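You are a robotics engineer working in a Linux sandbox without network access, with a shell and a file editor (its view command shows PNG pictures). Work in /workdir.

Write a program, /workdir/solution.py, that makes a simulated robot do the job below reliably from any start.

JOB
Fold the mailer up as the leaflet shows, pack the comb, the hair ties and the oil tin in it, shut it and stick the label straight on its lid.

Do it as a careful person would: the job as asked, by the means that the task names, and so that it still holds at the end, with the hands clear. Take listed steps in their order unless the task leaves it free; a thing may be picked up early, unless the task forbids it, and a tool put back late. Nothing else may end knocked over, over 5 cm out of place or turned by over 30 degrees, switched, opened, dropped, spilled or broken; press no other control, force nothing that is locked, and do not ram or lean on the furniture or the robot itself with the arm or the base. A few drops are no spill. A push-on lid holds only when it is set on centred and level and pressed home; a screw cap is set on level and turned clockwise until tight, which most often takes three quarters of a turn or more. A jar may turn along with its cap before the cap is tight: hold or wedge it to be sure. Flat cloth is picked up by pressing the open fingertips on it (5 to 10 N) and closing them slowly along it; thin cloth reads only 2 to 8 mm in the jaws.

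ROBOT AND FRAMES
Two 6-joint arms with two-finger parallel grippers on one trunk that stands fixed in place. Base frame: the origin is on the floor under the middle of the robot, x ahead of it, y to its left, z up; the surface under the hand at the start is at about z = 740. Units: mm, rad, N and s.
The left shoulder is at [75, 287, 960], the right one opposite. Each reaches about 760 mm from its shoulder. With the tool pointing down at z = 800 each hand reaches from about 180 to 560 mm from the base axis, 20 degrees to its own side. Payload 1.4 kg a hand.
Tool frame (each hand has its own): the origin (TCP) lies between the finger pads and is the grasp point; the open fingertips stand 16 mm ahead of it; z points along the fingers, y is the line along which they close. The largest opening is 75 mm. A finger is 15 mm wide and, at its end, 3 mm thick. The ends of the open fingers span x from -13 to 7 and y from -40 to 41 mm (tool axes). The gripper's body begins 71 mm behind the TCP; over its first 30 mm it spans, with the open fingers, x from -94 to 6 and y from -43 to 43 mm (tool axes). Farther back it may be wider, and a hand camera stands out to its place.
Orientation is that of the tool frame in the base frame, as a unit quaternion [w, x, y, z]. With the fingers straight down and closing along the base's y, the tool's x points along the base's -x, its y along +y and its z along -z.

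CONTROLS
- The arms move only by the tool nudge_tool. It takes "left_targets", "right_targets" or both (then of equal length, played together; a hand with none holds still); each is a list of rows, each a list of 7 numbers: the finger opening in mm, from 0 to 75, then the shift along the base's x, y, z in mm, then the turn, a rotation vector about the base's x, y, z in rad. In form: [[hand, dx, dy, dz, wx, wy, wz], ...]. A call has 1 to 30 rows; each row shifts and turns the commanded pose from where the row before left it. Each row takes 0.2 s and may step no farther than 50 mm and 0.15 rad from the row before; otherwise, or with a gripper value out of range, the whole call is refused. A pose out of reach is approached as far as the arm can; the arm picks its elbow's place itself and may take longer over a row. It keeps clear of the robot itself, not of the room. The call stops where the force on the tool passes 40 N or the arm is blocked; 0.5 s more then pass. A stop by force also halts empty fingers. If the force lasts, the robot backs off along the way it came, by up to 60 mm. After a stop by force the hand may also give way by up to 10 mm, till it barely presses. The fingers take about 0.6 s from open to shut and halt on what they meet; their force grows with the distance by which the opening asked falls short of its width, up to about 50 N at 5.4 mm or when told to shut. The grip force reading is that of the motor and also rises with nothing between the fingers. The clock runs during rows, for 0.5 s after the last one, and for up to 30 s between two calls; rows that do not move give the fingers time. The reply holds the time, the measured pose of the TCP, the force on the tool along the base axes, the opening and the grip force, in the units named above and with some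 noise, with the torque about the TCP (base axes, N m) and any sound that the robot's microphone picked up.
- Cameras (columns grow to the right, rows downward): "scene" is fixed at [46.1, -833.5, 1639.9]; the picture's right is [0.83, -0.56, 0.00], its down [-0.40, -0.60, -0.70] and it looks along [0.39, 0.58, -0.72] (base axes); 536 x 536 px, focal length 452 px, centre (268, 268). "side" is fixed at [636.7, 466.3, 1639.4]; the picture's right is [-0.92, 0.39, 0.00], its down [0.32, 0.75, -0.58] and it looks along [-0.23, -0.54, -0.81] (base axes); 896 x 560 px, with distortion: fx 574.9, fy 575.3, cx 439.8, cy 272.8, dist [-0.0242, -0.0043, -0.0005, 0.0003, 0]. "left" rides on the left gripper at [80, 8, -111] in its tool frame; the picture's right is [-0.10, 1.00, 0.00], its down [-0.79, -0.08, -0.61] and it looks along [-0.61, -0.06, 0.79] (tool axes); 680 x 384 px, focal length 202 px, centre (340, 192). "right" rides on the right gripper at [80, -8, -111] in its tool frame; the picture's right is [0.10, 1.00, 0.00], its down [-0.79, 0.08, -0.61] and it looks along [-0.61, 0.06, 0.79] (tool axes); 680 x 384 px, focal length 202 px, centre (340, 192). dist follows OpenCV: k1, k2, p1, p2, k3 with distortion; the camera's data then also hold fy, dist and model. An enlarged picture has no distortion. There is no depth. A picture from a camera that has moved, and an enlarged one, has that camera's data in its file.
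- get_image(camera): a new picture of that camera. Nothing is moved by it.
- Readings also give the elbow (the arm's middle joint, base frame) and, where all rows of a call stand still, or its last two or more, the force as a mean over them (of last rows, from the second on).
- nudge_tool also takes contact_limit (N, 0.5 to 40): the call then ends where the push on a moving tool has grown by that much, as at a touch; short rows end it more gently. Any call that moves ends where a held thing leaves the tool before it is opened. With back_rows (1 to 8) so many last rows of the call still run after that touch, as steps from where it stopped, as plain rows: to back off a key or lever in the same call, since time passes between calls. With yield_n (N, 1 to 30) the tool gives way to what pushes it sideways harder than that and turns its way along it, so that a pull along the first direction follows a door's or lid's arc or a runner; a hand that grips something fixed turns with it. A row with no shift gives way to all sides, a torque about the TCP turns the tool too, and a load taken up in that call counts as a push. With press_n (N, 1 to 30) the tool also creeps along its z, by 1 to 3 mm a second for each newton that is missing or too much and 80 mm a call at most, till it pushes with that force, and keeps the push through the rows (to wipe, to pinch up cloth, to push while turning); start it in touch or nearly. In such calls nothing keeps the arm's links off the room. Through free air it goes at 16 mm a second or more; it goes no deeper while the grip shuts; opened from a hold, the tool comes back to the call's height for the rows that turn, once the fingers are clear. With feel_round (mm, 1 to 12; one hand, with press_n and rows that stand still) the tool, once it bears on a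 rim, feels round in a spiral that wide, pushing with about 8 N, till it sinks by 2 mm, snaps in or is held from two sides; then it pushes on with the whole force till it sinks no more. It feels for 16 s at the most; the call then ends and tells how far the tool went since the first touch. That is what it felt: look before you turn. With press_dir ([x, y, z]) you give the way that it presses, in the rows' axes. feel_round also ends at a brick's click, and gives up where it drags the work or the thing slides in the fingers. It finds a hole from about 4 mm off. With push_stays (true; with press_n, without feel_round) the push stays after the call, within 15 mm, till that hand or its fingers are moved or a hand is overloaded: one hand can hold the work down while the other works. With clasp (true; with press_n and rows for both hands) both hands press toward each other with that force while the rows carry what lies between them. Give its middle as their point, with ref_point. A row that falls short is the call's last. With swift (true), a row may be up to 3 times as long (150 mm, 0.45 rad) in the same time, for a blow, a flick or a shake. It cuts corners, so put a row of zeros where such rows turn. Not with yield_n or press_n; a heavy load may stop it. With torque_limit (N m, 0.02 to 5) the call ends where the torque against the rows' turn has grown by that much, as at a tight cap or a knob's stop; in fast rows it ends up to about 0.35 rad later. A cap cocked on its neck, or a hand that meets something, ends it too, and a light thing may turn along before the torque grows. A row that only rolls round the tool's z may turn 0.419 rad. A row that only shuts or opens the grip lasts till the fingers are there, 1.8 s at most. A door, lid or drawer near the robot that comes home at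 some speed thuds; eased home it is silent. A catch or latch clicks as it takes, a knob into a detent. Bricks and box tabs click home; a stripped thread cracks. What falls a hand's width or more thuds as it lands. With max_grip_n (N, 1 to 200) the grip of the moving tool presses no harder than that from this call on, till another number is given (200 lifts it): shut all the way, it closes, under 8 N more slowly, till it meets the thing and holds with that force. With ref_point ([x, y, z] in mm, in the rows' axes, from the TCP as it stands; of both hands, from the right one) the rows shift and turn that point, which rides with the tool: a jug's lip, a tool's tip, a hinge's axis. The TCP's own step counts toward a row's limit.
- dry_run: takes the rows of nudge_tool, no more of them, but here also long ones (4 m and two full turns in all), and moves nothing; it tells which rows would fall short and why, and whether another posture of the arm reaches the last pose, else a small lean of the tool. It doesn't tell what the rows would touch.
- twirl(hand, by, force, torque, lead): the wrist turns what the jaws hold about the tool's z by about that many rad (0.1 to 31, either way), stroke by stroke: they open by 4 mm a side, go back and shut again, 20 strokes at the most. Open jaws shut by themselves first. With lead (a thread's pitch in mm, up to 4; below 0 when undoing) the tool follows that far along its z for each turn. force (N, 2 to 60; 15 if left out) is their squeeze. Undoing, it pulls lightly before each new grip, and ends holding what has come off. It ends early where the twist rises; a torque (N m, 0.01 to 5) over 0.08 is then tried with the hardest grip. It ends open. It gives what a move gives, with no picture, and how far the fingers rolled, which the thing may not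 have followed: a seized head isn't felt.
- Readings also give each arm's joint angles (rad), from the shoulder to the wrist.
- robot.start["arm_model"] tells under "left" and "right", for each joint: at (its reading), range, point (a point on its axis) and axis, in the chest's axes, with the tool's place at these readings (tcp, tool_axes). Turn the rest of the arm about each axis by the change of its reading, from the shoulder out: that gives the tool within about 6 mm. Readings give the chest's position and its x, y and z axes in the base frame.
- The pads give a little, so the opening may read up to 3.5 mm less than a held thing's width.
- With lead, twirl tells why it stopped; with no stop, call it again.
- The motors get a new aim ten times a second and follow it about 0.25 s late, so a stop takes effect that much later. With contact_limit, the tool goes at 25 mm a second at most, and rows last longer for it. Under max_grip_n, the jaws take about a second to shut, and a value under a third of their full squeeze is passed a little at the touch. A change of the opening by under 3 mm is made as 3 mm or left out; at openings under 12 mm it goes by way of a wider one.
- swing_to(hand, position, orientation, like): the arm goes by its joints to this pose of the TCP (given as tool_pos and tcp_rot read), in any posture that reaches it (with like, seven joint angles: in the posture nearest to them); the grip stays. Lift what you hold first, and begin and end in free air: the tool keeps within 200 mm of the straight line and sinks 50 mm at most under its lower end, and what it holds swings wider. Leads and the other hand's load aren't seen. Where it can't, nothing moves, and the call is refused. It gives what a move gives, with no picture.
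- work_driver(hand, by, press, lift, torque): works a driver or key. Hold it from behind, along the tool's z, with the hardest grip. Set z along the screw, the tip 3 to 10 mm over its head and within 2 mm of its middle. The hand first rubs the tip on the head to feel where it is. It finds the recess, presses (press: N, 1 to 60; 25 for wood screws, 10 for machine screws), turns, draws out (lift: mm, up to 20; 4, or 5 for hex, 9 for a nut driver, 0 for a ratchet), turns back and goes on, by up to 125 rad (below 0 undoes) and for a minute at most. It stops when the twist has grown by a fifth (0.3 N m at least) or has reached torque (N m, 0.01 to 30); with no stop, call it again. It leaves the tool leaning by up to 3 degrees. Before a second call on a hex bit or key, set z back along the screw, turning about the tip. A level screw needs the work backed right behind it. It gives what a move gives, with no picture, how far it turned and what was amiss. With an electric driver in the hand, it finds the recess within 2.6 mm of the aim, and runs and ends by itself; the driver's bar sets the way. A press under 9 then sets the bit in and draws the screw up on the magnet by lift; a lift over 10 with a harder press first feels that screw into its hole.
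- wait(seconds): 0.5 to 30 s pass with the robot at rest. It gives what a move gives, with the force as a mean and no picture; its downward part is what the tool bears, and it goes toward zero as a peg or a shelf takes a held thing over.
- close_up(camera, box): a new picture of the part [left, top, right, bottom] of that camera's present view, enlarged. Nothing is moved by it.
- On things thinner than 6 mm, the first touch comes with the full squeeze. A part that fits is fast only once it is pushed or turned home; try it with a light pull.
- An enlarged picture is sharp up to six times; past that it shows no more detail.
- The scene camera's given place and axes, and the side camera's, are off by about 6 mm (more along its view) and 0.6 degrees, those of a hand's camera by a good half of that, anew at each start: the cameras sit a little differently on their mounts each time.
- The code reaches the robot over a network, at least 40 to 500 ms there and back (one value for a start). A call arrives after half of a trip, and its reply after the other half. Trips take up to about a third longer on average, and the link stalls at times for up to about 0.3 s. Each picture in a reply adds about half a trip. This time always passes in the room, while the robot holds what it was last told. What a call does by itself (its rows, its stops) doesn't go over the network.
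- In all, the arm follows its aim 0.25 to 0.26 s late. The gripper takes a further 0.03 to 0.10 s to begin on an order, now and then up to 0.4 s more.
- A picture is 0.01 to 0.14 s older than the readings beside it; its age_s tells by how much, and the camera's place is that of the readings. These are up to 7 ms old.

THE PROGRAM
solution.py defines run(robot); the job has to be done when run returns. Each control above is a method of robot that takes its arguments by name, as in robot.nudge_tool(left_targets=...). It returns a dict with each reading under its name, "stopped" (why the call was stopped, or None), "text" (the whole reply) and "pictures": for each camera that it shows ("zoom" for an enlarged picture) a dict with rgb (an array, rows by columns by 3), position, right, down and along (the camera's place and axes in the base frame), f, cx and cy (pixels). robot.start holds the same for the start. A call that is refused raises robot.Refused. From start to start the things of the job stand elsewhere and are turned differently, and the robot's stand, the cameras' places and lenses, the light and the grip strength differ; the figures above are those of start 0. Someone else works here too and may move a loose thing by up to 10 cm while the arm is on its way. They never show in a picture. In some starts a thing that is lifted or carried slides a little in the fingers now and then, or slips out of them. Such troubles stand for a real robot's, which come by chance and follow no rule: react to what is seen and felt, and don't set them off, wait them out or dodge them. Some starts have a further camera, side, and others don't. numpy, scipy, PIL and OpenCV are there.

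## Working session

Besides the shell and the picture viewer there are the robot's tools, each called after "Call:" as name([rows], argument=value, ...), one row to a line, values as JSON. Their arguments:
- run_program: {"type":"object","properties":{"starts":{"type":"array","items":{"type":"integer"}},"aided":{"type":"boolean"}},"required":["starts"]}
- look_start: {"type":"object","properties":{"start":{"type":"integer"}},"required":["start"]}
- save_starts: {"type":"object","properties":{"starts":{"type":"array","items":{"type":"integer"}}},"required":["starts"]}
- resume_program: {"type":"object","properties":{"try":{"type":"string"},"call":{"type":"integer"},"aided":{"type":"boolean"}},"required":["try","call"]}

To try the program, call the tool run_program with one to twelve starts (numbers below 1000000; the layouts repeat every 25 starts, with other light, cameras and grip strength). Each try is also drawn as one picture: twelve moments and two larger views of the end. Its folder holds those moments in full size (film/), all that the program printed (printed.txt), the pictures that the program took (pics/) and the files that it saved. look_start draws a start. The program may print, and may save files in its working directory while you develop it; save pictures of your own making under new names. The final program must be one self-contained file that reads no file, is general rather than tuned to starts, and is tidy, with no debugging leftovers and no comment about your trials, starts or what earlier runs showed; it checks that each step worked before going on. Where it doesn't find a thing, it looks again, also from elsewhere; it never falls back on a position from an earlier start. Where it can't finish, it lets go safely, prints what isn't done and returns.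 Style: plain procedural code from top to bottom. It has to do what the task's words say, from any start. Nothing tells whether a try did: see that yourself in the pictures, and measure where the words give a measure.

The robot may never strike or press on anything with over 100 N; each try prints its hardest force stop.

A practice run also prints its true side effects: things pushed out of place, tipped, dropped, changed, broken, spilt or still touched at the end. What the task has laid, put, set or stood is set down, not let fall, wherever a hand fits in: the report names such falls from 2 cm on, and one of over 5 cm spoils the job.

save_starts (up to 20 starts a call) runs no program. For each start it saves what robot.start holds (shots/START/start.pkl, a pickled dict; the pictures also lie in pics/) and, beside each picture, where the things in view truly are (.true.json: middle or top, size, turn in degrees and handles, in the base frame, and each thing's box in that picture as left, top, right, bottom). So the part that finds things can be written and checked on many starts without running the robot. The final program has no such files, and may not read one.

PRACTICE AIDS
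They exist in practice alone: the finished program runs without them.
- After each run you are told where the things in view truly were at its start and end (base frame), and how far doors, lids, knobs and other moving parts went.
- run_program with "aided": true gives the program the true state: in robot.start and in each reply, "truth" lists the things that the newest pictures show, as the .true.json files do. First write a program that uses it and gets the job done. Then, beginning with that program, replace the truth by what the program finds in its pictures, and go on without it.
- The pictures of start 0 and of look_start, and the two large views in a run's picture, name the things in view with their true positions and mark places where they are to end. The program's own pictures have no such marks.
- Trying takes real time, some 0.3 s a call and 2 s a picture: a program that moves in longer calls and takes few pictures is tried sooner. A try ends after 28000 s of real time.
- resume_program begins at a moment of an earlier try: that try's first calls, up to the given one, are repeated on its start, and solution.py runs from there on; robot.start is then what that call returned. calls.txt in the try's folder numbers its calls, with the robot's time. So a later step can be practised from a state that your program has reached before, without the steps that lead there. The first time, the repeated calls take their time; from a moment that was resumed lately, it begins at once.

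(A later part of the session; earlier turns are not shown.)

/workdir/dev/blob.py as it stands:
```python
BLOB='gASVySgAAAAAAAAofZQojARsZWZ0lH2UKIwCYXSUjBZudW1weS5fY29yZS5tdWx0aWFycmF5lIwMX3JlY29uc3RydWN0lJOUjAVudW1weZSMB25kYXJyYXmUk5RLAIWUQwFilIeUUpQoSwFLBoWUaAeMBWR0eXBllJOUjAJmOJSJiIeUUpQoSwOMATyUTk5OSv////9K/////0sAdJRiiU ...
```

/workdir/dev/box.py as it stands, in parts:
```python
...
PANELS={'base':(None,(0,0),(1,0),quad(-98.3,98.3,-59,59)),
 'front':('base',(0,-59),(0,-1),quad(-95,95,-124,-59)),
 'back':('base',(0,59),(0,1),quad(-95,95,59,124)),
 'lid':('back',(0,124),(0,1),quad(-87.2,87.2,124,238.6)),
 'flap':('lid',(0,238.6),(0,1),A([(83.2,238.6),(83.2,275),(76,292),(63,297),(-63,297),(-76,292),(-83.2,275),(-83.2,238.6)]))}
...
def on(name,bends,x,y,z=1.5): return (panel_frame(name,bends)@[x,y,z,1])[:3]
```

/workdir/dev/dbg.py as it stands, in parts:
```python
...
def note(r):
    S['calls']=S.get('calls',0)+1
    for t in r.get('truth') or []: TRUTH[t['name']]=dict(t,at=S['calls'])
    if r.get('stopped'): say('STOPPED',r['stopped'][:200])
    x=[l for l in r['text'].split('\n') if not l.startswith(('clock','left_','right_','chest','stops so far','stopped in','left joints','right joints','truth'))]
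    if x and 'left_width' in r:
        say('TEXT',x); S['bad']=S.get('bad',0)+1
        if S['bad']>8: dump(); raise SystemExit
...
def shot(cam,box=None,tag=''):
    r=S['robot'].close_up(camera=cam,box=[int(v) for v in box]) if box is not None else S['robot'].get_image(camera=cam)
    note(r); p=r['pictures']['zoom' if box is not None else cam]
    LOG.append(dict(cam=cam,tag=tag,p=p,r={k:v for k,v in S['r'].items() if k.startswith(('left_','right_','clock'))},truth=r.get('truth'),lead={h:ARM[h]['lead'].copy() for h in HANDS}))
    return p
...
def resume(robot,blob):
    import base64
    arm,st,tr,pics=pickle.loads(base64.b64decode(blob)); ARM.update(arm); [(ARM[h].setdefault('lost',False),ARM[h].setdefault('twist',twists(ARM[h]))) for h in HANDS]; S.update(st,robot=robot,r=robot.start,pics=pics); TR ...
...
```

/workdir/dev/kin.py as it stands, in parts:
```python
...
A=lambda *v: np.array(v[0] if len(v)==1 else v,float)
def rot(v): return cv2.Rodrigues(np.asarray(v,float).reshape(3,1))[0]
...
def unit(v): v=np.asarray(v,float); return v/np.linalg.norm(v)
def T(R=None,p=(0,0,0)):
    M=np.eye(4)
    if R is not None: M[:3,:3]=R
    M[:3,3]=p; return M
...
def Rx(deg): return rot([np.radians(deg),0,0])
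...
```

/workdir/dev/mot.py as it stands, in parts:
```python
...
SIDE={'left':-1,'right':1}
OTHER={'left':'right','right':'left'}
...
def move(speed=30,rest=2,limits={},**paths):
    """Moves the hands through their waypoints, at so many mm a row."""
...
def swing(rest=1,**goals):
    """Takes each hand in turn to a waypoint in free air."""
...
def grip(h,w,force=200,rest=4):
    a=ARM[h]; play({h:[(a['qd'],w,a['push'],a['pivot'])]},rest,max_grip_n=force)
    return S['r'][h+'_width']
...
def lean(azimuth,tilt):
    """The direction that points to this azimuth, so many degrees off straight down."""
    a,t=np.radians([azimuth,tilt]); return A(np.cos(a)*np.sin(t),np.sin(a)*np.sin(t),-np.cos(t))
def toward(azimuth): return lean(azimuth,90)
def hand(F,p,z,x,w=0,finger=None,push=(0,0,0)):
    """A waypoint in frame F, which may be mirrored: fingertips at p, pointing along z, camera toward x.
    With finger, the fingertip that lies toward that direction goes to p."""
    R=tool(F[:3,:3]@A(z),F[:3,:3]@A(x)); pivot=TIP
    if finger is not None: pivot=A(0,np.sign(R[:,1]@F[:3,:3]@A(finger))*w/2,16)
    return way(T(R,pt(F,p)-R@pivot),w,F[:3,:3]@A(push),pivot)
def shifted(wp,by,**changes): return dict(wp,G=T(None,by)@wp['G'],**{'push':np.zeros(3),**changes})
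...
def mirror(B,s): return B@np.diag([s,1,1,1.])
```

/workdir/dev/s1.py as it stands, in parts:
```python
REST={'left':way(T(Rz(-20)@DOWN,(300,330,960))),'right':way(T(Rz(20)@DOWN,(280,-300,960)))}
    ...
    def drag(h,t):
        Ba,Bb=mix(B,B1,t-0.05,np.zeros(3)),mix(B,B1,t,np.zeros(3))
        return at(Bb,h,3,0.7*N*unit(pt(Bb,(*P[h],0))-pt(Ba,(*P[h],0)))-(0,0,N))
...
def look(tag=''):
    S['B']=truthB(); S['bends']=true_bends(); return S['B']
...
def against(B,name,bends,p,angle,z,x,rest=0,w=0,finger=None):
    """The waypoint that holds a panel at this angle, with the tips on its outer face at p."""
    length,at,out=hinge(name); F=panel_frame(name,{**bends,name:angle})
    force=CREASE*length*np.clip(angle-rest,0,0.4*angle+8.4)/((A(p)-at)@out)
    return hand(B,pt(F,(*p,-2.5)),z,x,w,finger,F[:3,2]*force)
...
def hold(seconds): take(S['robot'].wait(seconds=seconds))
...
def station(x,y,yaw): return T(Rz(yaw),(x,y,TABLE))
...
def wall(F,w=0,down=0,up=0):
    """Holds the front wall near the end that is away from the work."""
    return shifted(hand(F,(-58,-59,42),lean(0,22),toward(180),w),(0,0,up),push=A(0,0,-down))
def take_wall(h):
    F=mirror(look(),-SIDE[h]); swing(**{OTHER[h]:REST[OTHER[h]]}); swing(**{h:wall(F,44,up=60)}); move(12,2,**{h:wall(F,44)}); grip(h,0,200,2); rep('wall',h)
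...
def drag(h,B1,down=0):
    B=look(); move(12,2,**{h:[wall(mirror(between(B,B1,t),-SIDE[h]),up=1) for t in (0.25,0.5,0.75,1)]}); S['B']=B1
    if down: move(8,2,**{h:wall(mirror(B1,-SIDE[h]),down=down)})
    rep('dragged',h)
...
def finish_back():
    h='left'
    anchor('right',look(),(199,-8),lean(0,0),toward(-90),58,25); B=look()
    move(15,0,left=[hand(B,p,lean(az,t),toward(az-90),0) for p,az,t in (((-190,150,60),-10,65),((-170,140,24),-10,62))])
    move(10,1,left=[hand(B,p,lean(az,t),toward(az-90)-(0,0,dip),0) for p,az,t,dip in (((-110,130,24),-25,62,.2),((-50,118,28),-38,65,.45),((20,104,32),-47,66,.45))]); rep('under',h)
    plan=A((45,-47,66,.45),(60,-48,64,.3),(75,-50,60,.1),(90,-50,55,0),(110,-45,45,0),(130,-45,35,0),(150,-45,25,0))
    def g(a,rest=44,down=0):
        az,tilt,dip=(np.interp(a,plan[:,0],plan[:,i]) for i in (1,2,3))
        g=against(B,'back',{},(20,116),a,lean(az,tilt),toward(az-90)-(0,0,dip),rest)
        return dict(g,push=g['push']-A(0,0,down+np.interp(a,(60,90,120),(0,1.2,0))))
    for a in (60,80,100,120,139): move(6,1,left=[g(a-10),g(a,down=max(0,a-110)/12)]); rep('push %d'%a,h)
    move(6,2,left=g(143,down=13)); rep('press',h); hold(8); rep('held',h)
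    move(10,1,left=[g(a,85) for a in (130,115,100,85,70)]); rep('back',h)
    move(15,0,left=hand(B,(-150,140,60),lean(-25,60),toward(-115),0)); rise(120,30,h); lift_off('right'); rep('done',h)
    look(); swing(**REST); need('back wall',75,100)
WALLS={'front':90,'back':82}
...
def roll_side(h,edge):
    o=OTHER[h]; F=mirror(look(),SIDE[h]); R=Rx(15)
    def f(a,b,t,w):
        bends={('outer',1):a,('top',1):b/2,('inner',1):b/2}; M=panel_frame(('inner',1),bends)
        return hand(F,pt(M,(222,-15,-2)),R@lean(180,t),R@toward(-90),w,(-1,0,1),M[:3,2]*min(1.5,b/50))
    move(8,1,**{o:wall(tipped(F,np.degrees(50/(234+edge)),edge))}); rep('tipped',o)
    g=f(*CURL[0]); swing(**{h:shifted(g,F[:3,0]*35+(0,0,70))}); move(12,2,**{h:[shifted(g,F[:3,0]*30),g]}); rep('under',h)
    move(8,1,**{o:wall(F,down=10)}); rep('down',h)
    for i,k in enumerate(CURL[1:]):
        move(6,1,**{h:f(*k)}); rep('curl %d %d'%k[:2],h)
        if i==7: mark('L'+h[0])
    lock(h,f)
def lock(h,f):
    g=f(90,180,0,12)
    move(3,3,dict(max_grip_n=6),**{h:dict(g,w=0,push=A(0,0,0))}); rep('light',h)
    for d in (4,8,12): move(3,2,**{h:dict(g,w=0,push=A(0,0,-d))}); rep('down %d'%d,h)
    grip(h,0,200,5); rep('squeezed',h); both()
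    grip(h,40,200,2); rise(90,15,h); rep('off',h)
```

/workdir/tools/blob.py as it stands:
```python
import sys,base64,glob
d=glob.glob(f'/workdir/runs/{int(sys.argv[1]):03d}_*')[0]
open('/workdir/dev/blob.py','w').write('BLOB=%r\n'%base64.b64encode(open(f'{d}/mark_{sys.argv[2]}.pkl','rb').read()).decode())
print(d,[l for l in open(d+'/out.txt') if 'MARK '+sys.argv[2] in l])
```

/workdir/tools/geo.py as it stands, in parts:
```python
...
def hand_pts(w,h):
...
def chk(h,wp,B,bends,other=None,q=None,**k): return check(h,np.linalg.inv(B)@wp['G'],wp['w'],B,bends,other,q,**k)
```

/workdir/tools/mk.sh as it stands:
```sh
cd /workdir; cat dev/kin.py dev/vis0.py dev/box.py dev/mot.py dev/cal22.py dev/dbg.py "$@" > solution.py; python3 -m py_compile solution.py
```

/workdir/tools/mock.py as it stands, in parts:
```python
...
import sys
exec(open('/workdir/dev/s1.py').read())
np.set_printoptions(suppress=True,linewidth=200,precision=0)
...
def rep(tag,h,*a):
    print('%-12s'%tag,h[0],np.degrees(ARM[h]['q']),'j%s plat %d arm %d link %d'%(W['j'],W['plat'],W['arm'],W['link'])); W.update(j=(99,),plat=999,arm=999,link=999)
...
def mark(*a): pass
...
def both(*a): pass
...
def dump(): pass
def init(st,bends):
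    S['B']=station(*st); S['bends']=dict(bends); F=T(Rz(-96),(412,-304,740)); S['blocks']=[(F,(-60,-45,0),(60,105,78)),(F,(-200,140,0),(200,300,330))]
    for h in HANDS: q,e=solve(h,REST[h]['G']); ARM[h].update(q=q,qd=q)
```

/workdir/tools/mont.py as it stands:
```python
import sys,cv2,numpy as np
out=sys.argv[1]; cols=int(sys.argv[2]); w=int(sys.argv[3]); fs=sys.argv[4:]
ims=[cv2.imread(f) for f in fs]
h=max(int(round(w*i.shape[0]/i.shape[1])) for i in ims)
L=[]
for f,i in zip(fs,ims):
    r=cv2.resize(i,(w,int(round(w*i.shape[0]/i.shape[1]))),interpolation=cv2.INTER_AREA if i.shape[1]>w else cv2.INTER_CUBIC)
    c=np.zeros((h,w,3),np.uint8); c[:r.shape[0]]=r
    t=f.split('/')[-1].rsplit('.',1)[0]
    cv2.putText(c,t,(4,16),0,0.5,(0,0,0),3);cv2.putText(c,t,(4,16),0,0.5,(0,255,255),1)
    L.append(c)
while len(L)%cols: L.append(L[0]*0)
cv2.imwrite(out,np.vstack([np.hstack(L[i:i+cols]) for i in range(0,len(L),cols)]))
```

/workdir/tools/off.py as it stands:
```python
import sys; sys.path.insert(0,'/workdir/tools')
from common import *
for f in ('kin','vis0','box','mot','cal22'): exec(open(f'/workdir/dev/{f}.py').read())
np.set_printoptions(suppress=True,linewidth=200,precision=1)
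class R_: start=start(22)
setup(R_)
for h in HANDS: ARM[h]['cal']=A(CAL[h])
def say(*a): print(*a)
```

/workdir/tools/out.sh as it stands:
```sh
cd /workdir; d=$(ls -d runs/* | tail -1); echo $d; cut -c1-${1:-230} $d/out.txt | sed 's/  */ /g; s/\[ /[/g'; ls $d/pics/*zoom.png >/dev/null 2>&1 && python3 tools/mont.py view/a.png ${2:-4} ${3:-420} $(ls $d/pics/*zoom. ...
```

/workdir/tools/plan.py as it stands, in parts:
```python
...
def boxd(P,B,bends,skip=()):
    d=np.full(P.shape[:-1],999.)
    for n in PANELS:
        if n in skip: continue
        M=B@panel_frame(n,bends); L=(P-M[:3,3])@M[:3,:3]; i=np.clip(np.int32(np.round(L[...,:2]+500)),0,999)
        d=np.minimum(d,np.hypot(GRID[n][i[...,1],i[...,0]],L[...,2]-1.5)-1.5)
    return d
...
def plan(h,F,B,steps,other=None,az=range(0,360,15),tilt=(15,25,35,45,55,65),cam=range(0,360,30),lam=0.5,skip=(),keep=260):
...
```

```bash
cd /workdir; tools/out.sh 260 4 420
```

```text
runs/047_start22
114/313 wall l [-56 -59 42] e [2 0 0] F [1 0 4] w 2.5 57 o [1 -2 0] B [1 3 0] bw=82 fw=89 lbe=-5 lfe=-10 llw=9 rfe=-10
116/320 dragged l [-57 -56 41] e [1 3 -1] F [0 0 15] w 2.5 57 o [3 -2 0] B [0 6 0] bw=78 fw=90 lbe=-5 lfe=-10 llw=9 low=0.3 rfe=-10
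116/320 MARK D
118/327 at r [134 84 23] e [1 2 -1] F [0 4 -1] w 0.0 42 o [1 3 -1] B [0 0 0] bw=78 fw=90 lfe=-10 low=0.3 rbe=-5
119/330 back 45 r [129 38 30] e [2 2 0] F [-1 3 -2] w 0.0 42 o [1 3 -1] B [0 0 0] fw=91 lfe=-10 low=0.3 rbe=29 rfe=-10
120/332 back 90 r [119 45 32] e [20 24 0] F [8 5 1] w 0.0 41 o [1 3 -1] B [0 -1 0] fw=90 lfe=-10 llw=9 low=0.3 rbe=29 rfe=-10 rlw=65 row=-0.6
121/334 back 120 r [107 55 32] e [29 31 0] F [13 0 6] w 0.0 42 o [-5 1 -1] B [-9 -1 2] bw=94 fw=91 lfe=-10 low=0.3 rbe=30 rfe=-10 rlw=93
122/336 back 143 r [95 67 34] e [31 33 4] F [14 0 5] w 0.0 42 o [-6 2 -1] B [-12 2 4] bw=94 fw=91 lfe=-10 low=0.3 rbe=34 rfe=-10 rlw=116
123/344 held r [94 67 34] e [30 33 3] F [13 0 5] w 0.0 42 o [-6 2 -1] B [-13 2 4] bw=94 fw=91 lfe=-10 low=0.3 rbe=34 rfe=-10 rlw=117
124/346 off r [133 32 50] e [-2 9 3] F [-1 2 -1] w 0.0 42 o [-6 -1 -1] B [-9 -5 0] fw=91 lfe=-10 low=0.9 rbe=24 rfe=-10 rlw=68
124/346 NEED right back ear 24.5
```

```bash
cd /workdir/tools; cat > t13.py <<'E'
from plan import *
import plan as PL, sys
h='right'; s=1; B=station(358,150,-94); F=mirror(B,s)
W={'front':90,'back':82}
an=chk('left',hand(F,(-58,-59,42),lean(0,22),toward(180),0),B,W,skip=('front',))
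def R_(az,t,roll): 
    z=lean(az,t); x0=unit(np.cross(z,np.cross(z,[0,0,1]))); return z,rot(z*np.radians(roll))@x0
def ear(a,r=42,u=22): return on(('back ear',1),{**W,('back ear',1):a},95+r,59+u,-2.5)
skip=[n for n in PANELS if n not in ('lid',('wing',1),'back')]
for a in (-20,10,30,50,70,90,115,143):
    res=[]
    for az in range(130,211,10):
      for t in (50,58,66):
        for roll in range(-120,121,20):
            z,x=R_(az,t,roll); wp=hand(F,ear(a),z,x); G=wp['G']; H=hand_pts(0,h); H=H[H[:,4]>=18]; P=H[:,:3]@G[:3,:3].T+G[:3,3]
            need=np.clip(H[:,4]*0.35,3,25)
            c=min(((boxd(P,B,{**W,'back':b},skip)-H[:,3])/need).min() for b in (76,84,92))
            need=np.clip(H[:,4]*0.25,3,12)
            c2=((boxd(P,B,{**W,('back ear',1):max(a,0),('front ear',1):-10},('lid',('wing',1),'back'))-H[:,3])/need).min(); c3=((P[:,2]-743-H[:,3])/need).min()
            c=min(c,c2,c3)
            if c<0.4: continue
            r=chk(h,wp,B,W,an['P'])
            if r['e']<1: res.append((min(c,r['jm']/15,r['arm']/35,r['plat']/42,1.5),az,t,roll,r['jm']))
    res.sort(reverse=True); print(a,ear(a),' '.join('%.2f:%d/%d/%d'%r[:4] for r in res[:12]))
E
time python3 t13.py
```

```text
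-20 [133.  80.  21.] 1.05:210/58/80 1.03:200/58/80 1.02:190/58/80 0.81:180/58/80 0.74:180/58/60 0.73:170/50/100 0.72:210/58/60 0.69:200/58/60 0.68:190/58/60 0.68:180/50/100 0.63:190/50/100 0.62:200/50/100
10 [137.  59.  24.] 0.79:170/66/60 0.78:190/66/60 0.75:200/66/60 0.72:180/66/60 0.67:160/58/-80 0.62:150/58/-60 0.62:160/50/100 0.61:170/58/80 0.59:210/58/80 0.58:210/66/80 0.58:200/66/80 0.58:170/66/80
30 [133.  45.  26.] 1.00:180/66/-60 0.84:150/66/60 0.80:180/66/60 0.79:170/66/60 0.75:200/66/80 0.75:190/66/80 0.75:180/66/80 0.73:140/66/80 0.71:150/66/80 0.70:160/66/60 0.69:210/66/80 0.67:190/66/-60
50 [125.  33.  27.] 1.14:180/66/-60 1.10:170/66/-60 1.02:160/66/60 0.90:170/58/-80 0.89:180/66/80 0.89:170/66/80 0.89:170/66/-80 0.89:160/66/80 0.87:140/66/60 0.87:190/66/-60 0.85:170/58/-60 0.84:180/58/-60
70 [113.  24.  29.] 1.11:180/66/-60 0.98:170/66/-80 0.98:150/66/80 0.96:160/66/80 0.95:170/58/-80 0.93:140/66/60 0.91:170/66/-60 0.91:170/58/-60 0.86:190/66/-60 0.85:170/50/-80 0.85:160/58/100 0.85:150/58/100
90 [99. 20. 29.] 1.04:130/58/80 0.97:130/66/60 0.95:160/58/-40 0.90:150/58/100 0.90:140/58/100 0.89:140/50/100 0.88:150/66/80 0.80:180/66/-80 0.80:140/66/80 0.79:150/58/-20 0.73:130/66/80 0.73:130/50/100
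115 [81. 23. 29.] 0.88:150/58/-20 0.76:140/58/100 0.63:160/58/-40 0.61:170/66/-40 0.61:130/66/80 0.57:150/50/-20 0.56:150/50/-40 0.55:130/66/60 0.53:160/58/-20 0.52:140/50/-20 0.47:140/66/80 0.47:130/58/80
143 [64. 34. 27.] 0.61:140/50/-40 0.46:130/58/-20 0.42:150/58/-40
real	0m8.535s
user	0m8.289s
sys	0m0.367s
```

```bash
cd /workdir/tools; cat > t13.py <<'E'
from plan import *
import plan as PL, sys
h='right'; s=1; B=station(*eval(sys.argv[1])); F=mirror(B,s)
W={'front':90,'back':84}
an=chk('left',hand(F,(-58,-59,42),lean(0,22),toward(180),0),B,W,skip=('front',))
def R_(az,t,roll): 
    z=lean(az,t); x0=unit(np.cross(z,np.cross(z,[0,0,1]))); return z,rot(z*np.radians(roll))@x0
def ear(a,r=42,u=22): return on(('back ear',1),{**W,('back ear',1):a},95+r,59+u,-2.5)
skip=[n for n in PANELS if n not in ('lid',('wing',1),'back')]
C=[]
AS=(-20,5,25,45,65,85,105,125,143)
for a in AS:
    res=[]
    for az in range(120,211,10):
      for t in (44,50,56,62,68):
        for roll in range(-105,1,15):
            z,x=R_(az,t,roll); wp=hand(F,ear(a),z,x); G=wp['G']; H=hand_pts(0,h); H=H[H[:,4]>=18]; P=H[:,:3]@G[:3,:3].T+G[:3,3]
            need=np.clip(H[:,4]*0.35,3,22)
            c=min(((boxd(P,B,{**W,'back':b},skip)-H[:,3])/need).min() for b in ((78,84,92) if a<90 else (80,88)))
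            need=np.clip(H[:,4]*0.25,3,12)
            c2=((boxd(P,B,{**W,('back ear',1):max(a,0),('front ear',1):-10},('lid',('wing',1),'back'))-H[:,3])/need).min(); c3=((P[:,2]-743-H[:,3])/need).min()
            c=min(c,c2,c3)
            if c<0.2: continue
            r=chk(h,wp,B,W,an['P'])
            if r['e']<1: res.append((min(c,r['jm']/14,r['arm']/35,r['plat']/42,1.3),az,t,roll,r['q'],(round(c,2),r['j'],r['jm'],r['arm'],r['plat'])))
    C.append(res)
gain=lambda c: A([-(1.3-x[0])**2*3 for x in c]); V=gain(C[0]); back=[]
for c0,c1 in zip(C,C[1:]):
    D=np.linalg.norm(A([x[4] for x in c1])[:,None]-A([x[4] for x in c0])[None],axis=2); M=V[None]-1.5*(D**2+0.3*D); back.append(M.argmax(1)); V=M.max(1)+gain(c1)
i=V.argmax(); idx=[i]
for b in back[::-1]: idx.append(b[idx[-1]])
for a,c,i in zip(AS,C,idx[::-1]): x=c[i]; print(a,'%.2f'%x[0],x[1:4],np.degrees(x[4]),x[5])
E
python3 t13.py 358,150,-94 & python3 t13.py 358,150,-108 > /tmp/o2; wait; cat /tmp/o2
```

```text
-20 0.21 (160, 50, -90) [  37.   40.  132.  -38.   68. -110.] (np.float64(0.21), 6, 8, 126, 122)
5 0.79 (160, 62, -75) [ 37.  45. 140. -64.  64. -90.] (np.float64(0.79), 4, 24, 136, 79)
25 0.70 (180, 68, -60) [ 28.  46. 135. -54.  38. -91.] (np.float64(0.7), 6, 27, 162, 113)
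45 0.99 (170, 62, -60) [ 36.  41. 140. -56.  56. -81.] (np.float64(0.99), 4, 32, 134, 90)
65 1.06 (170, 62, -60) [ 39.  41. 140. -57.  58. -80.] (np.float64(1.06), 4, 31, 122, 84)
85 1.01 (170, 62, -45) [ 41.  40. 137. -54.  59. -63.] (np.float64(1.01), 4, 34, 107, 93)
105 1.08 (160, 56, -30) [ 46.  37. 132. -43.  74. -41.] (np.float64(1.08), 3, 43, 79, 107)
125 0.96 (150, 50, -30) [ 51.  37. 123. -30.  86. -33.] (np.float64(0.96), 3, 52, 46, 121)
143 0.79 (140, 50, -45) [ 55.  40. 119. -29.  97. -39.] (np.float64(0.79), 3, 56, 29, 105)
-20 0.42 (200, 68, -60) [  25.   45.  132.  -41.   31. -102.] (np.float64(0.42), 6, 16, 186, 133)
5 0.58 (200, 68, -60) [  26.   44.  137.  -46.   32. -100.] (np.float64(0.58), 6, 18, 186, 115)
25 0.86 (190, 62, -75) [  34.   42.  145.  -58.   49. -103.] (np.float64(0.86), 6, 15, 174, 77)
45 1.18 (190, 62, -75) [  37.   42.  145.  -60.   51. -100.] (np.float64(1.18), 6, 18, 167, 69)
65 1.12 (180, 62, -60) [ 45.  41. 146. -66.  66. -74.] (np.float64(1.12), 4, 22, 133, 55)
85 1.01 (170, 62, -45) [ 51.  39. 144. -65.  80. -50.] (np.float64(1.01), 4, 23, 107, 53)
105 1.08 (160, 56, -30) [ 55.  35. 135. -47.  92. -29.] (np.float64(1.08), 3, 40, 79, 78)
125 0.96 (150, 50, -30) [ 57.  36. 125. -30. 102. -20.] (np.float64(0.96), 3, 50, 46, 90)
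143 0.79 (140, 50, -45) [ 61.  40. 118. -24. 112. -26.] (np.float64(0.79), 3, 57, 29, 80)
```

```bash
cd /workdir; python3 - <<'E'
s=open('dev/s1.py').read()
a=s.index("WALLS={"); b=s.index("CURL=(")
s=s[:a]+'''WALLS={'front':88,'back':83}
EARS={'back':(42,22,((-22,195,64,-65),(5,195,64,-65),(25,190,63,-70),(45,187,62,-70),(65,180,62,-60),(85,170,62,-45),(105,160,56,-30),(125,150,50,-30),(145,140,50,-42))),
      'front':(40,34,((-30,160,40,-15),(10,162,42,-13),(45,170,45,-7),(80,180,45,0),(115,185,45,4),(150,190,42,7)))}
def slant(az,tilt,roll):
    """Pointing direction and camera side: at no roll the camera hangs under the hand."""
    z=lean(az,tilt); return z,rot(z*np.radians(roll))@lean(az,tilt-90)
def fold_ear(h,n):
    F=mirror(look(),SIDE[h]); r,u,plan=EARS[n]; plan=A(plan)
    def f(a,rest=0,out=0):
        return against(F,(n+' ear',1),WALLS,(95+r+out,(59+u)*(1 if n=='back' else -1)),a,*slant(*(np.interp(a,plan[:,0],plan[:,i]) for i in (1,2,3))),rest)
    a0=plan[0,0]
    swing(**{h:f(a0-6,out=28)}); move(12,1,**{h:f(a0)}); rep('at',h)
    for a in (25,45,65,90,120,141): move(7,1,**{h:[f(a-12),f(a)]}); rep('%s %d'%(n,a),h)
    hold(7); rep('held',h)
    move(10,0,**{h:[f(a,88) for a in (130,110,90,72)]+[shifted(f(72,88),F[:3,0]*25+(0,0,10))]}); S['bends'][n+' ear',SIDE[h]]=88; rep('off',h)
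'''+s[b:]
s=s.replace("return shifted(hand(F,(-58,-59,42),lean(0,22),toward(180),w),(0,0,up),push=A(0,0,-down))","return shifted(hand(F@T(None,(0,-59,0))@T(Rx(2)),(-58,0,42),lean(0,22),toward(180),w),(0,0,up),push=A(0,0,-down))")
open('dev/s1.py','w').write(s)
E
cat > dev/e12.py <<'E'
def steps():
    take_wall('left'); drag('left',station(358,150,-105),14); mark('D')
    fold_ear('right','back'); need('right back ear',70,105); swing(right=REST['right']); drag('left',station(362,135,-90),14); fold_ear('right','front'); need('right front ear',70,105); mark('E')
    roll_side('right',150); both(); mark('F')
def run(robot):
    resume(robot,BLOB); steps(); dump()
E
cat > tools/t12.py <<'E'
from mock import *
import mock
init((345,55,-52),{'front':87,'back':80})
exec(open('/workdir/dev/e12.py').read()); steps()
E
cd tools; python3 t12.py | cut -c1-100 | head -30; cd ..; tools/mk.sh dev/blob.py dev/s1.py dev/e12.py
```

```text
wall         l [ 52.  13. 136.   8.  91.  -4.] j(17, 'l', 4) plat 17 arm 202 link 53
dragged      l [ 13.  13. 135.  32.  68. -96.] j(22, 'l', 6) plat 23 arm 247 link -17
at           r [  25.   45.  130.  -33.   36. -105.] j(6, 'r', 6) plat 101 arm 185 link 19
back 25      r [ 30.  43. 140. -50.  44. -99.] j(14, 'r', 6) plat 89 arm 172 link 24
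back 45      r [ 35.  42. 143. -54.  50. -94.] j(21, 'r', 6) plat 75 arm 159 link 37
back 65      r [ 41.  41. 144. -59.  61. -75.] j(28, 'r', 6) plat 61 arm 134 link 29
back 90      r [ 48.  39. 140. -56.  79. -46.] j(27, 'r', 4) plat 57 arm 100 link 15
back 120     r [ 54.  36. 127. -31.  96. -23.] j(34, 'r', 4) plat 65 arm 53 link 15
back 141     r [ 57.  39. 118. -22. 106. -24.] j(50, 'r', 3) plat 89 arm 31 link 28
held         r [ 57.  39. 118. -22. 106. -24.] j(99,) plat 999 arm 999 link 999
off          r [ 41.  37. 149. -61.  64. -68.] j(26, 'r', 3) plat 58 arm 36 link 15
dragged      l [ 21.   9. 140.  21.  70. -72.] j(14, 'r', 4) plat 62 arm 143 link 38
at           r [ 51.  20. 140. -16.  78. -27.] j(20, 'r', 4) plat 36 arm 91 link 57
front 25     r [ 42.  23. 136. -15.  69. -33.] j(35, 'r', 3) plat 62 arm 92 link 48
front 45     r [ 40.  26. 132. -13.  63. -35.] j(40, 'r', 3) plat 103 arm 100 link 43
front 65     r [ 38.  29. 125.  -6.  59. -37.] j(45, 'r', 3) plat 119 arm 90 link 43
front 90     r [ 39.  33. 118.   1.  56. -39.] j(52, 'r', 3) plat 131 arm 75 link 41
front 120    r [ 40.  36. 112.   6.  55. -38.] j(53, 'r', 5) plat 139 arm 54 link 39
front 141    r [ 43.  37. 108.  10.  56. -38.] j(53, 'r', 5) plat 134 arm 39 link 41
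held         r [ 43.  37. 108.  10.  56. -38.] j(99,) plat 999 arm 999 link 999
off          r [ 35.  26. 126.  -1.  56. -41.] j(49, 'r', 3) plat 131 arm 47 link 39
tipped       l [ 14.   6. 141.  23.  61. -78.] j(34, 'l', 3) plat 92 arm 116 link 50
under        r [ 12.  36. 134. -15.  45.  20.] j(40, 'r', 5) plat 69 arm 139 link 2
down         r [ 12.  36. 134. -15.  45.  20.] j(34, 'l', 3) plat 92 arm 239 link 49
curl 20 25   r [ 15.  27. 134.  -9.  46.  24.] j(41, 'r', 3) plat 69 arm 212 link 26
curl 35 45   r [ 24.  20. 128.   3.  58.  31.] j(42, 'r', 3) plat 69 arm 167 link 68
curl 50 60   r [ 36.  21. 113.  22.  78.  38.] j(48, 'r', 3) plat 81 arm 117 link 72
curl 65 70   r [45. 31. 92. 46. 97. 46.] j(42, 'r', 4) plat 97 arm 69 link 61
curl 78 85   r [ 49.  39.  81.  53. 101.  50.] j(35, 'r', 4) plat 93 arm 38 link 53
curl 86 105  r [ 50.  44.  80.  50. 101.  52.] j(36, 'r', 4) plat 76 arm 35 link 45
```

```bash
cd /workdir; sed -i "s/((-22,195,64,-65),(5,195,64,-65)/((-22,192,64,-60),(5,192,64,-63)/" dev/s1.py; tools/mk.sh dev/blob.py dev/s1.py dev/e12.py
```

```text
(no output)
```

Call:
resume_program(try="044_start22", call=111, aided=true)

```text
start 22: the program ran to its end; ended at 438 s after 55 calls; force stops 0; side effects: kit box front is still touched; picture: runs/048_start22/film.png
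truly, at the start (base frame, mm): mailer middle [313.0, -4.0, 741.0], turned -68.0 degrees; comb middle [619.0, 320.0, 748.0], turned 14.0 degrees; mailer inside top [317.0, -2.0, 743.0], turned -68.0 degrees; hair ties middle [435.0, 397.0, 748.0], turned 43.0 degrees; oil tin middle [360.0, 240.0, 749.0], turned -49.0 degrees; label middle [412.0, -304.0, 815.0], turned -96.0 degrees; mailer front wall middle [228.0, -37.0, 741.0], turned to 0.0 degrees (shut 90.0, open 0.0); mailer left inner wall middle [239.0, 184.0, 741.0], turned to 0.0 degrees (shut 90.0, open 0.0); mailer left back ear middle [352.0, 142.0, 741.0], turned to 0.0 degrees (shut 90.0, open 0.0); mailer left wall top middle [252.0, 152.0, 741.0], turned to 0.0 degrees (shut 90.0, open 0.0); mailer right front ear middle [274.0, -149.0, 741.0], turned to -0.0 degrees (shut 90.0, open 0.0); mailer left outer wall middle [265.0, 118.0, 741.0], turned to -0.0 degrees (shut 90.0, open 0.0); mailer left front ear middle [185.0, 76.0, 741.0], turned to -0.0 degrees (shut 90.0, open 0.0); mailer right outer wall middle [362.0, -125.0, 741.0], turned to -0.0 degrees (shut 90.0, open 0.0); mailer left lid wing middle [442.0, 167.0, 741.0], turned to 0.0 degrees (shut 90.0, open 0.0); mailer back wall middle [399.0, 30.0, 741.0], turned to -0.0 degrees (shut 90.0, open 0.0)
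truly, at the end (base frame, mm): mailer middle [358.0, 135.0, 742.0], turned -91.0 degrees; comb middle [494.0, 479.0, 748.0], turned 19.0 degrees; mailer inside top [362.0, 135.0, 743.0], turned -91.0 degrees; hair ties middle [332.0, 512.0, 748.0], turned 29.0 degrees; oil tin middle [222.0, 462.0, 749.0], turned -8.0 degrees; label middle [412.0, -304.0, 815.0], turned -96.0 degrees; mailer right inner wall middle [356.0, 24.0, 814.0], turned to 70.2 degrees (shut 90.0, open 0.0); mailer left front ear middle [297.0, 257.0, 773.0], turned to -9.9 degrees (shut 90.0, open 0.0); mailer front wall middle [299.0, 136.0, 774.0], turned to 89.6 degrees (shut 90.0, open 0.0); mailer right wall top middle [355.0, -4.0, 796.0], turned to 30.5 degrees (shut 90.0, open 0.0); mailer right front ear middle [323.0, 39.0, 773.0], turned to 86.7 degrees (shut 90.0, open 0.0); mailer right lid wing middle [435.0, 22.0, 863.0], turned to 1.0 degrees (shut 90.0, open 0.0); mailer right outer wall middle [355.0, 16.0, 767.0], turned to 51.4 degrees (shut 90.0, open 0.0); mailer right back ear middle [394.0, 38.0, 777.0], turned to 86.8 degrees (shut 90.0, open 0.0); mailer left outer wall middle [361.0, 266.0, 742.0], turned to 0.7 degrees (shut 90.0, open 0.0); mailer left wall top middle [362.0, 302.0, 742.0], turned to 0.9 degrees (shut 90.0, open 0.0)
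truly, parts that move: mailer front wall turns from 90 (shut) to 0 (open) degrees: 0 at the start, 0 to 89.6 on the way, 89.6 at the end; mailer left inner wall turns from 90 (shut) to 0 (open) degrees: 0 at the start, 0 to 0.7 on the way, 0.7 at the end; mailer left back ear turns from 90 (shut) to 0 (open) degrees: 0 at the start, -5 to 0 on the way, -4.8 at the end; mailer left wall top turns from 90 (shut) to 0 (open) degrees: 0 at the start, 0 to 0.9 on the way, 0.9 at the end; mailer right front ear turns from 90 (shut) to 0 (open) degrees: -0 at the start, -10 to 146.7 on the way, 86.7 at the end; mailer left outer wall turns from 90 (shut) to 0 (open) degrees: -0 at the start, -0 to 4.5 on the way, 0.7 at the end; mailer left front ear turns from 90 (shut) to 0 (open) degrees: -0 at the start, -10 to -0 on the way, -9.9 at the end; mailer right outer wall turns from 90 (shut) to 0 (open) degrees: -0 at the start, -0 to 90.5 on the way, 51.4 at the end
```

```bash
cd /workdir; tools/out.sh 260 4 420
```

```text
runs/048_start22
114/314 wall l [-56 -61 41] e [2 0 -1] F [0 0 2] w 2.5 57 o [1 -2 0] B [0 2 0] bw=82 fw=88 lbe=-5 lfe=-10 llw=9 rfe=-10
116/320 dragged l [-57 -59 41] e [1 2 -1] F [0 -1 14] w 2.5 56 o [3 -1 0] B [-1 5 0] bw=79 fw=88 lbe=-5 lfe=-10 llw=9 rfe=-10
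116/320 MARK D
119/330 at r [136 84 20] e [4 3 -1] F [2 1 2] w 0.0 42 o [1 2 -1] B [0 0 0] bw=79 fw=88 lfe=-10 rbe=-4
120/332 back 25 r [136 50 25] e [1 2 0] F [-1 2 -2] w 0.0 41 o [1 2 -1] B [0 0 0] fw=89 lfe=-10 rbe=22 rfe=-10
121/333 back 45 r [127 39 28] e [0 4 1] F [0 2 -2] w 0.0 42 o [1 2 -2] B [0 0 0] fw=88 lfe=-10 rbe=39 rfe=-10
122/335 back 65 r [117 26 26] e [1 0 -1] F [-1 2 -2] w 0.0 41 o [1 2 -2] B [0 0 0] fw=88 lfe=-10 rbe=63 rfe=-10
123/338 back 90 r [97 23 31] e [-2 3 3] F [1 0 -3] w 0.0 42 o [1 2 -2] B [0 0 0] bw=82 fw=88 lfe=-10 rbe=94 rfe=-10
124/341 back 120 r [70 28 35] e [-7 4 7] F [2 0 1] w 0.0 42 o [1 2 -2] B [0 0 0] bw=77 fw=88 lfe=-10 rbe=130 rfe=-10
125/343 back 141 r [59 38 33] e [-6 5 6] F [4 0 1] w 0.0 41 o [1 1 -2] B [0 0 0] bw=75 fw=88 lfe=-10 rbe=148 rfe=-10
126/350 held r [59 38 34] e [-6 6 7] F [2 -1 2] w 0.0 42 o [1 2 -1] B [0 0 0] bw=75 fw=88 lfe=-10 rbe=148 rfe=-10
127/355 off r [137 25 37] e [0 1 -1] F [-1 1 -2] w 0.0 41 o [1 2 -1] B [0 0 0] fw=88 lfe=-10 rbe=88 rfe=-10
131/367 dragged l [-58 -62 41] e [0 -1 -1] F [-2 0 15] w 2.5 57 o [2 2 0] B [-2 3 0] bw=74 fw=88 lbe=-5 lfe=-10 llw=9 rfe=-10
133/374 at r [127 -83 36] e [-1 1 1] F [1 -1 0] w 0.0 42 o [0 -2 -1] B [0 0 0] bw=74 fw=88 lfe=-10 rbe=88 rfe=-10 row=0.3
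134/376 front 25 r [132 -52 36] e [-1 -5 0] F [1 -6 1] w 0.0 42 o [0 -2 -1] B [0 0 0] bw=74 fw=88 lfe=-10 rbe=88 rfe=22 row=0.3
135/378 front 45 r [129 -36 34] e [2 -2 -2] F [3 -4 1] w 0.0 42 o [0 -2 -1] B [0 0 0] bw=74 fw=88 lfe=-10 rbe=88 rfe=45 row=0.3
136/379 front 65 r [115 -22 38] e [-1 4 1] F [3 -3 1] w 0.0 42 o [0 -2 -1] B [0 0 0] fw=88 lfe=-10 rbe=88 rfe=73 row=0.3
137/381 front 90 r [97 -20 38] e [-2 0 1] F [3 -3 2] w 0.0 42 o [0 -2 -1] B [0 0 0] fw=88 lfe=-10 rbe=88 rfe=94 row=0.3
138/383 front 120 r [76 -24 37] e [-2 -1 0] F [3 -2 1] w 0.0 42 o [0 -2 -1] B [0 0 0] bw=74 fw=88 lfe=-10 rbe=88 rfe=123 row=0.3
139/384 front 141 r [63 -36 38] e [-4 -4 1] F [3 -1 1] w 0.0 42 o [0 -2 -1] B [0 0 0] bw=74 fw=88 lfe=-10 rbe=88 rfe=146 row=0.3
140/392 held r [62 -37 38] e [-4 -5 2] F [1 -1 1] w 0.0 42 o [0 -2 -1] B [0 0 0] bw=74 fw=88 lfe=-10 rbe=88 rfe=147 row=0.3
141/395 off r [135 -20 47] e [-1 4 1] F [-2 1 -1] w 0.0 42 o [0 -2 -1] B [0 0 0] fw=88 lfe=-10 rbe=88 rfe=87 row=0.3
141/395 MARK E
142/396 tipped l [-68 -64 51] e [-4 -4 -2] F [2 0 -2] w 2.5 57 o [-1 3 1] B [-8 -1 0] bw=74 fw=87 lfe=-10 low=4 rbe=88 rfe=87 row=0.3
144/403 under r [224 -14 18] e [0 0 0] F [1 -2 2] w 12.1 0 o [-4 -3 -2] B [-8 -2 0] bw=74 fw=87 lbe=-5 lfe=-10 low=4 rfe=87 row=0.3
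145/405 down r [225 -14 17] e [1 0 -2] F [2 -2 1] w 11.9 0 o [-4 -4 -1] B [-7 -2 0] bw=74 fw=89 lbe=-5 lfe=-10 low=0.8 rfe=87 riw=4 row=9 rwt=5
146/407 curl 20 25 r [208 -13 56] e [0 1 -1] F [0 -1 -2] w 11.9 0 o [-5 -4 -1] B [-7 -2 0] bw=74 fw=90 lfe=-10 low=0.8 rbe=88 rfe=87 riw=8 row=22 rwt=9
147/410 curl 35 45 r [171 -12 92] e [-1 2 1] F [1 1 -2] w 11.9 0 o [-4 -4 -1] B [-7 -2 0] fw=90 lfe=-10 low=0.8 rbe=88 rfe=87 riw=8 row=46 rwt=9
148/413 curl 50 60 r [137 -12 104] e [-2 1 1] F [4 -2 0] w 25.7 0 o [-4 -4 -1] B [-7 -2 0] fw=90 lfe=-10 low=0.8 rbe=88 rfe=88 riw=6 row=70 rwt=7
149/415 curl 65 70 r [118 -13 103] e [-2 2 0] F [3 -3 1] w 60.3 0 o [-4 -4 -1] B [-7 -2 0] fw=90 lfe=-10 low=0.8 rbe=90 rfe=90 riw=6 row=90 rwt=6
150/417 curl 78 85 r [101 -14 90] e [4 1 1] F [4 -2 2] w 74.7 0 o [-4 -4 -1] B [-7 -2 0] fw=90 lfe=-10 low=0.8 rbe=94 rfe=90 riw=13 row=90 rwt=44
151/419 curl 86 105 r [94 -15 70] e [11 0 5] F [6 -2 6] w 74.5 0 o [-4 -4 -1] B [-7 -2 0] fw=90 lfe=-10 low=0.8 rbe=99 rfe=90 riw=34 row=90 rwt=61
152/421 curl 88 122 r [85 -12 50] e [4 3 3] F [0 -1 4] w 65.3 0 o [-4 -4 -1] B [-7 -2 0] bw=75 fw=90 lfe=-10 low=0.8 rbe=94 rfe=90 riw=77 row=90 rwt=47
153/422 curl 89 140 r [75 -10 38] e [-4 5 6] F [-1 0 3] w 45.0 1 o [-4 -4 -1] B [-7 -2 0] bw=75 fw=90 lfe=-10 low=0.7 rbe=89 rfe=89 riw=91 row=88 rwt=44
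153/422 MARK Lr
154/424 curl 90 160 r [81 -9 36] e [-2 6 15] F [-2 -1 13] w 29.0 32 o [-4 -4 -1] B [-7 -2 0] bw=75 fw=90 lfe=-10 low=0.7 rbe=89 rfe=90 riw=111 row=90 rwt=37
155/425 curl 90 180 r [84 -8 37] e [-9 7 22] F [-4 0 7] w 22.0 48 o [-4 -4 -1] B [-7 -2 0] bw=76 fw=90 lfe=-10 low=0.7 rbe=90 rfe=90 riw=116 row=90 rwt=38
156/427 light r [82 -8 39] e [-12 7 25] F [-1 -1 6] w 27.7 9 o [-4 -4 -1] B [-7 -2 0] bw=76 fw=90 lfe=-10 low=0.7 rbe=89 rfe=90 riw=108 row=89 rwt=39
157/428 down 4 r [81 -9 39] e [-13 6 25] F [0 0 7] w 27.7 9 o [-4 -4 -1] B [-7 -2 0] bw=77 fw=90 lfe=-10 low=0.7 rbe=89 rfe=90 riw=108 row=89 rwt=39
158/430 down 8 r [82 -9 37] e [-12 6 23] F [0 0 13] w 27.2 5 o [-4 -4 -1] B [-7 -2 0] bw=77 fw=90 lfe=-10 low=0.7 rbe=89 rfe=90 riw=109 row=89 rwt=40
159/431 down 12 r [83 -9 35] e [-11 6 20] F [0 0 13] w 27.2 5 o [-4 -4 -1] B [-7 -2 0] bw=77 fw=90 lfe=-10 low=0.7 rbe=89 rfe=90 riw=109 row=89 rwt=42
160/433 squeezed r [90 -9 32] e [-3 6 17] F [0 0 13] w 8.8 50 o [-4 -4 -1] B [-6 -2 0] bw=79 fw=90 lfe=-10 low=0.7 rbe=90 rfe=90 riw=124 row=90 rwt=53
164/437 off r [89 -13 106] e [-5 2 1] F [0 -1 -1] w 39.8 0 o [-4 -3 -1] B [-6 -2 0] fw=90 lfe=-10 low=0.7 rbe=87 rfe=87 riw=70 row=51 rwt=30
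166/437 MARK F
```

```bash
cd /workdir
python3 - <<'E'
s=open('dev/s1.py').read()
s=s.replace("move(6,2,left=g(143,down=13)); rep('press',h); hold(8); rep('held',h)","move(6,2,left=g(143,down=13)); rep('press',h); hold(3); move(6,2,left=g(150,down=21)); rep('press',h); hold(6); rep('held',h); hold(7); rep('held',h)")
s=s.replace("move(10,1,left=[g(a,85) for a in (130,115,100,85,70)]); rep('back',h)","move(10,1,left=[g(a,88) for a in (135,120,100,85,70)]); rep('back',h)")
old=s[s.index("    def f(a,rest=0,out=0):\n        return against(F,(n+' ear',1)"):s.index("CURL=(")]
new='''    def f(a,rest=0,out=0,up=0):
        g=against(F,(n+' ear',1),WALLS,(95+r+out,(59+u)*(1 if n=='back' else -1)),a,*slant(*(np.interp(a,plan[:,0],plan[:,i]) for i in (1,2,3))),rest)
        return shifted(g,(0,0,up),push=g['push'])
    def lift(a): return np.interp(a,(-10,40,90,130),(0,6,4,-3)) if n=='back' else 0
    a0=plan[0,0]
    swing(**{h:f(a0-6,out=28)}); move(12,1,**{h:f(a0)}); rep('at',h)
    for a in (25,45,65,90,120,141): move(7,1,**{h:[f(b,up=lift(b)) for b in (a-12,a)]}); rep('%s %d'%(n,a),h)
    hold(7); rep('held',h)
    move(7,1,**{h:[f(a,88,up=z if n=='back' else 0) for a,z in ((130,-8),(110,-13),(92,-13))]}); rep('down',h)
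    move(10,0,**{h:[f(72,88,up=-8),shifted(f(72,88),F[:3,0]*25+(0,0,10))]}); S['bends'][n+' ear',SIDE[h]]=88; rep('off',h)
'''
s=s.replace(old,new)
s=s.replace("WALLS={'front':88,'back':83}","WALLS={'front':88,'back':86}")
s=s.replace("    move(8,1,**{o:wall(F,down=10)}); rep('down',h)\n","    move(8,1,**{o:wall(F,down=12)}); rep('down',h); F=mirror(look(),SIDE[h])\n")
s=s.replace("""        move(6,1,**{h:f(*k)}); rep('curl %d %d'%k[:2],h)
        if i==7: mark('L'+h[0])
""","""        move(6,1,**{h:f(*k)}); rep('curl %d %d'%k[:2],h)
        if i==5: mark('L'+h[0])
        if i>=8: shot(o)
""")
s=s.replace("grip(h,0,200,5); rep('squeezed',h); both()","grip(h,0,200,5); rep('squeezed',h); shot(OTHER[h]); shot(h)")
open('dev/s1.py','w').write(s)
s=open('dev/dbg.py').read()
s=s.replace("x=[l for l in r['text'].split('\\n') if not","x=[l for l in r['text'].split('\\n') if l and not")
open('dev/dbg.py','w').write(s)
s=open('dev/e12.py').read()
s=s.replace("def steps():\n","def steps():\n    finish_back(); mark('C')\n").replace("roll_side('right',150)","roll_side('right',100)")
open('dev/e12.py','w').write(s)
E
python3 tools/blob.py 44 B2; tools/mk.sh dev/blob.py dev/s1.py dev/e12.py
```

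```text
/workdir/runs/044_start22 ['93/252 MARK B2\n']
```

Call:
resume_program(try="044_start22", call=93, aided=true)

```text
start 22: the program ran to its end; ended at 373 s after 40 calls; force stops 0; side effects: kit box front is still touched; picture: runs/049_start22/film.png
truly, at the start (base frame, mm): mailer middle [313.0, -4.0, 741.0], turned -68.0 degrees; comb middle [619.0, 320.0, 748.0], turned 14.0 degrees; mailer inside top [317.0, -2.0, 743.0], turned -68.0 degrees; hair ties middle [435.0, 397.0, 748.0], turned 43.0 degrees; oil tin middle [360.0, 240.0, 749.0], turned -49.0 degrees; label middle [412.0, -304.0, 815.0], turned -96.0 degrees; mailer front wall middle [228.0, -37.0, 741.0], turned to 0.0 degrees (shut 90.0, open 0.0); mailer left inner wall middle [239.0, 184.0, 741.0], turned to 0.0 degrees (shut 90.0, open 0.0); mailer left back ear middle [352.0, 142.0, 741.0], turned to 0.0 degrees (shut 90.0, open 0.0); mailer left wall top middle [252.0, 152.0, 741.0], turned to 0.0 degrees (shut 90.0, open 0.0); mailer right front ear middle [274.0, -149.0, 741.0], turned to -0.0 degrees (shut 90.0, open 0.0); mailer left outer wall middle [265.0, 118.0, 741.0], turned to -0.0 degrees (shut 90.0, open 0.0); mailer left front ear middle [185.0, 76.0, 741.0], turned to -0.0 degrees (shut 90.0, open 0.0); mailer right outer wall middle [362.0, -125.0, 741.0], turned to -0.0 degrees (shut 90.0, open 0.0); mailer left lid wing middle [442.0, 167.0, 741.0], turned to 0.0 degrees (shut 90.0, open 0.0); mailer back wall middle [399.0, 30.0, 741.0], turned to -0.0 degrees (shut 90.0, open 0.0)
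truly, at the end (base frame, mm): mailer middle [369.0, 191.0, 742.0], turned -97.0 degrees; comb middle [494.0, 479.0, 748.0], turned 19.0 degrees; mailer inside top [373.0, 191.0, 743.0], turned -97.0 degrees; hair ties middle [332.0, 512.0, 748.0], turned 29.0 degrees; oil tin middle [222.0, 462.0, 749.0], turned -8.0 degrees; label middle [412.0, -304.0, 815.0], turned -96.0 degrees; mailer front wall middle [295.0, 201.0, 770.0], turned to 61.6 degrees (shut 90.0, open 0.0); mailer right inner wall middle [344.0, -9.0, 742.0], turned to -0.3 degrees (shut 90.0, open 0.0); mailer right wall top middle [348.0, 26.0, 742.0], turned to -0.3 degrees (shut 90.0, open 0.0); mailer right back ear middle [435.0, 67.0, 770.0], turned to -41.1 degrees (shut 90.0, open 0.0); mailer left front ear middle [308.0, 321.0, 767.0], turned to -7.1 degrees (shut 90.0, open 0.0); mailer right outer wall middle [353.0, 61.0, 742.0], turned to 0.3 degrees (shut 90.0, open 0.0); mailer right lid wing middle [435.0, 71.0, 863.0], turned to -1.5 degrees (shut 90.0, open 0.0); mailer left outer wall middle [386.0, 321.0, 742.0], turned to 0.2 degrees (shut 90.0, open 0.0); mailer back wall middle [433.0, 183.0, 774.0], turned to 80.9 degrees (shut 90.0, open 0.0); mailer right front ear middle [278.0, 81.0, 767.0], turned to -7.2 degrees (shut 90.0, open 0.0)
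truly, parts that move: mailer front wall turns from 90 (shut) to 0 (open) degrees: 0 at the start, 0 to 91.3 on the way, 61.6 at the end; mailer left inner wall turns from 90 (shut) to 0 (open) degrees: 0 at the start, 0 to 0 on the way, -0 at the end; mailer left back ear turns from 90 (shut) to 0 (open) degrees: 0 at the start, -74 to 0.2 on the way, -41.2 at the end; mailer left wall top turns from 90 (shut) to 0 (open) degrees: 0 at the start, 0 to 0.1 on the way, 0 at the end; mailer right front ear turns from 90 (shut) to 0 (open) degrees: -0 at the start, -10.1 to -0 on the way, -7.2 at the end; mailer left outer wall turns from 90 (shut) to 0 (open) degrees: -0 at the start, -0 to 0.8 on the way, 0.2 at the end; mailer left front ear turns from 90 (shut) to 0 (open) degrees: -0 at the start, -10.1 to -0 on the way, -7.1 at the end; mailer right outer wall turns from 90 (shut) to 0 (open) degrees: -0 at the start, -0.7 to 4.2 on the way, 0.3 at the end
```

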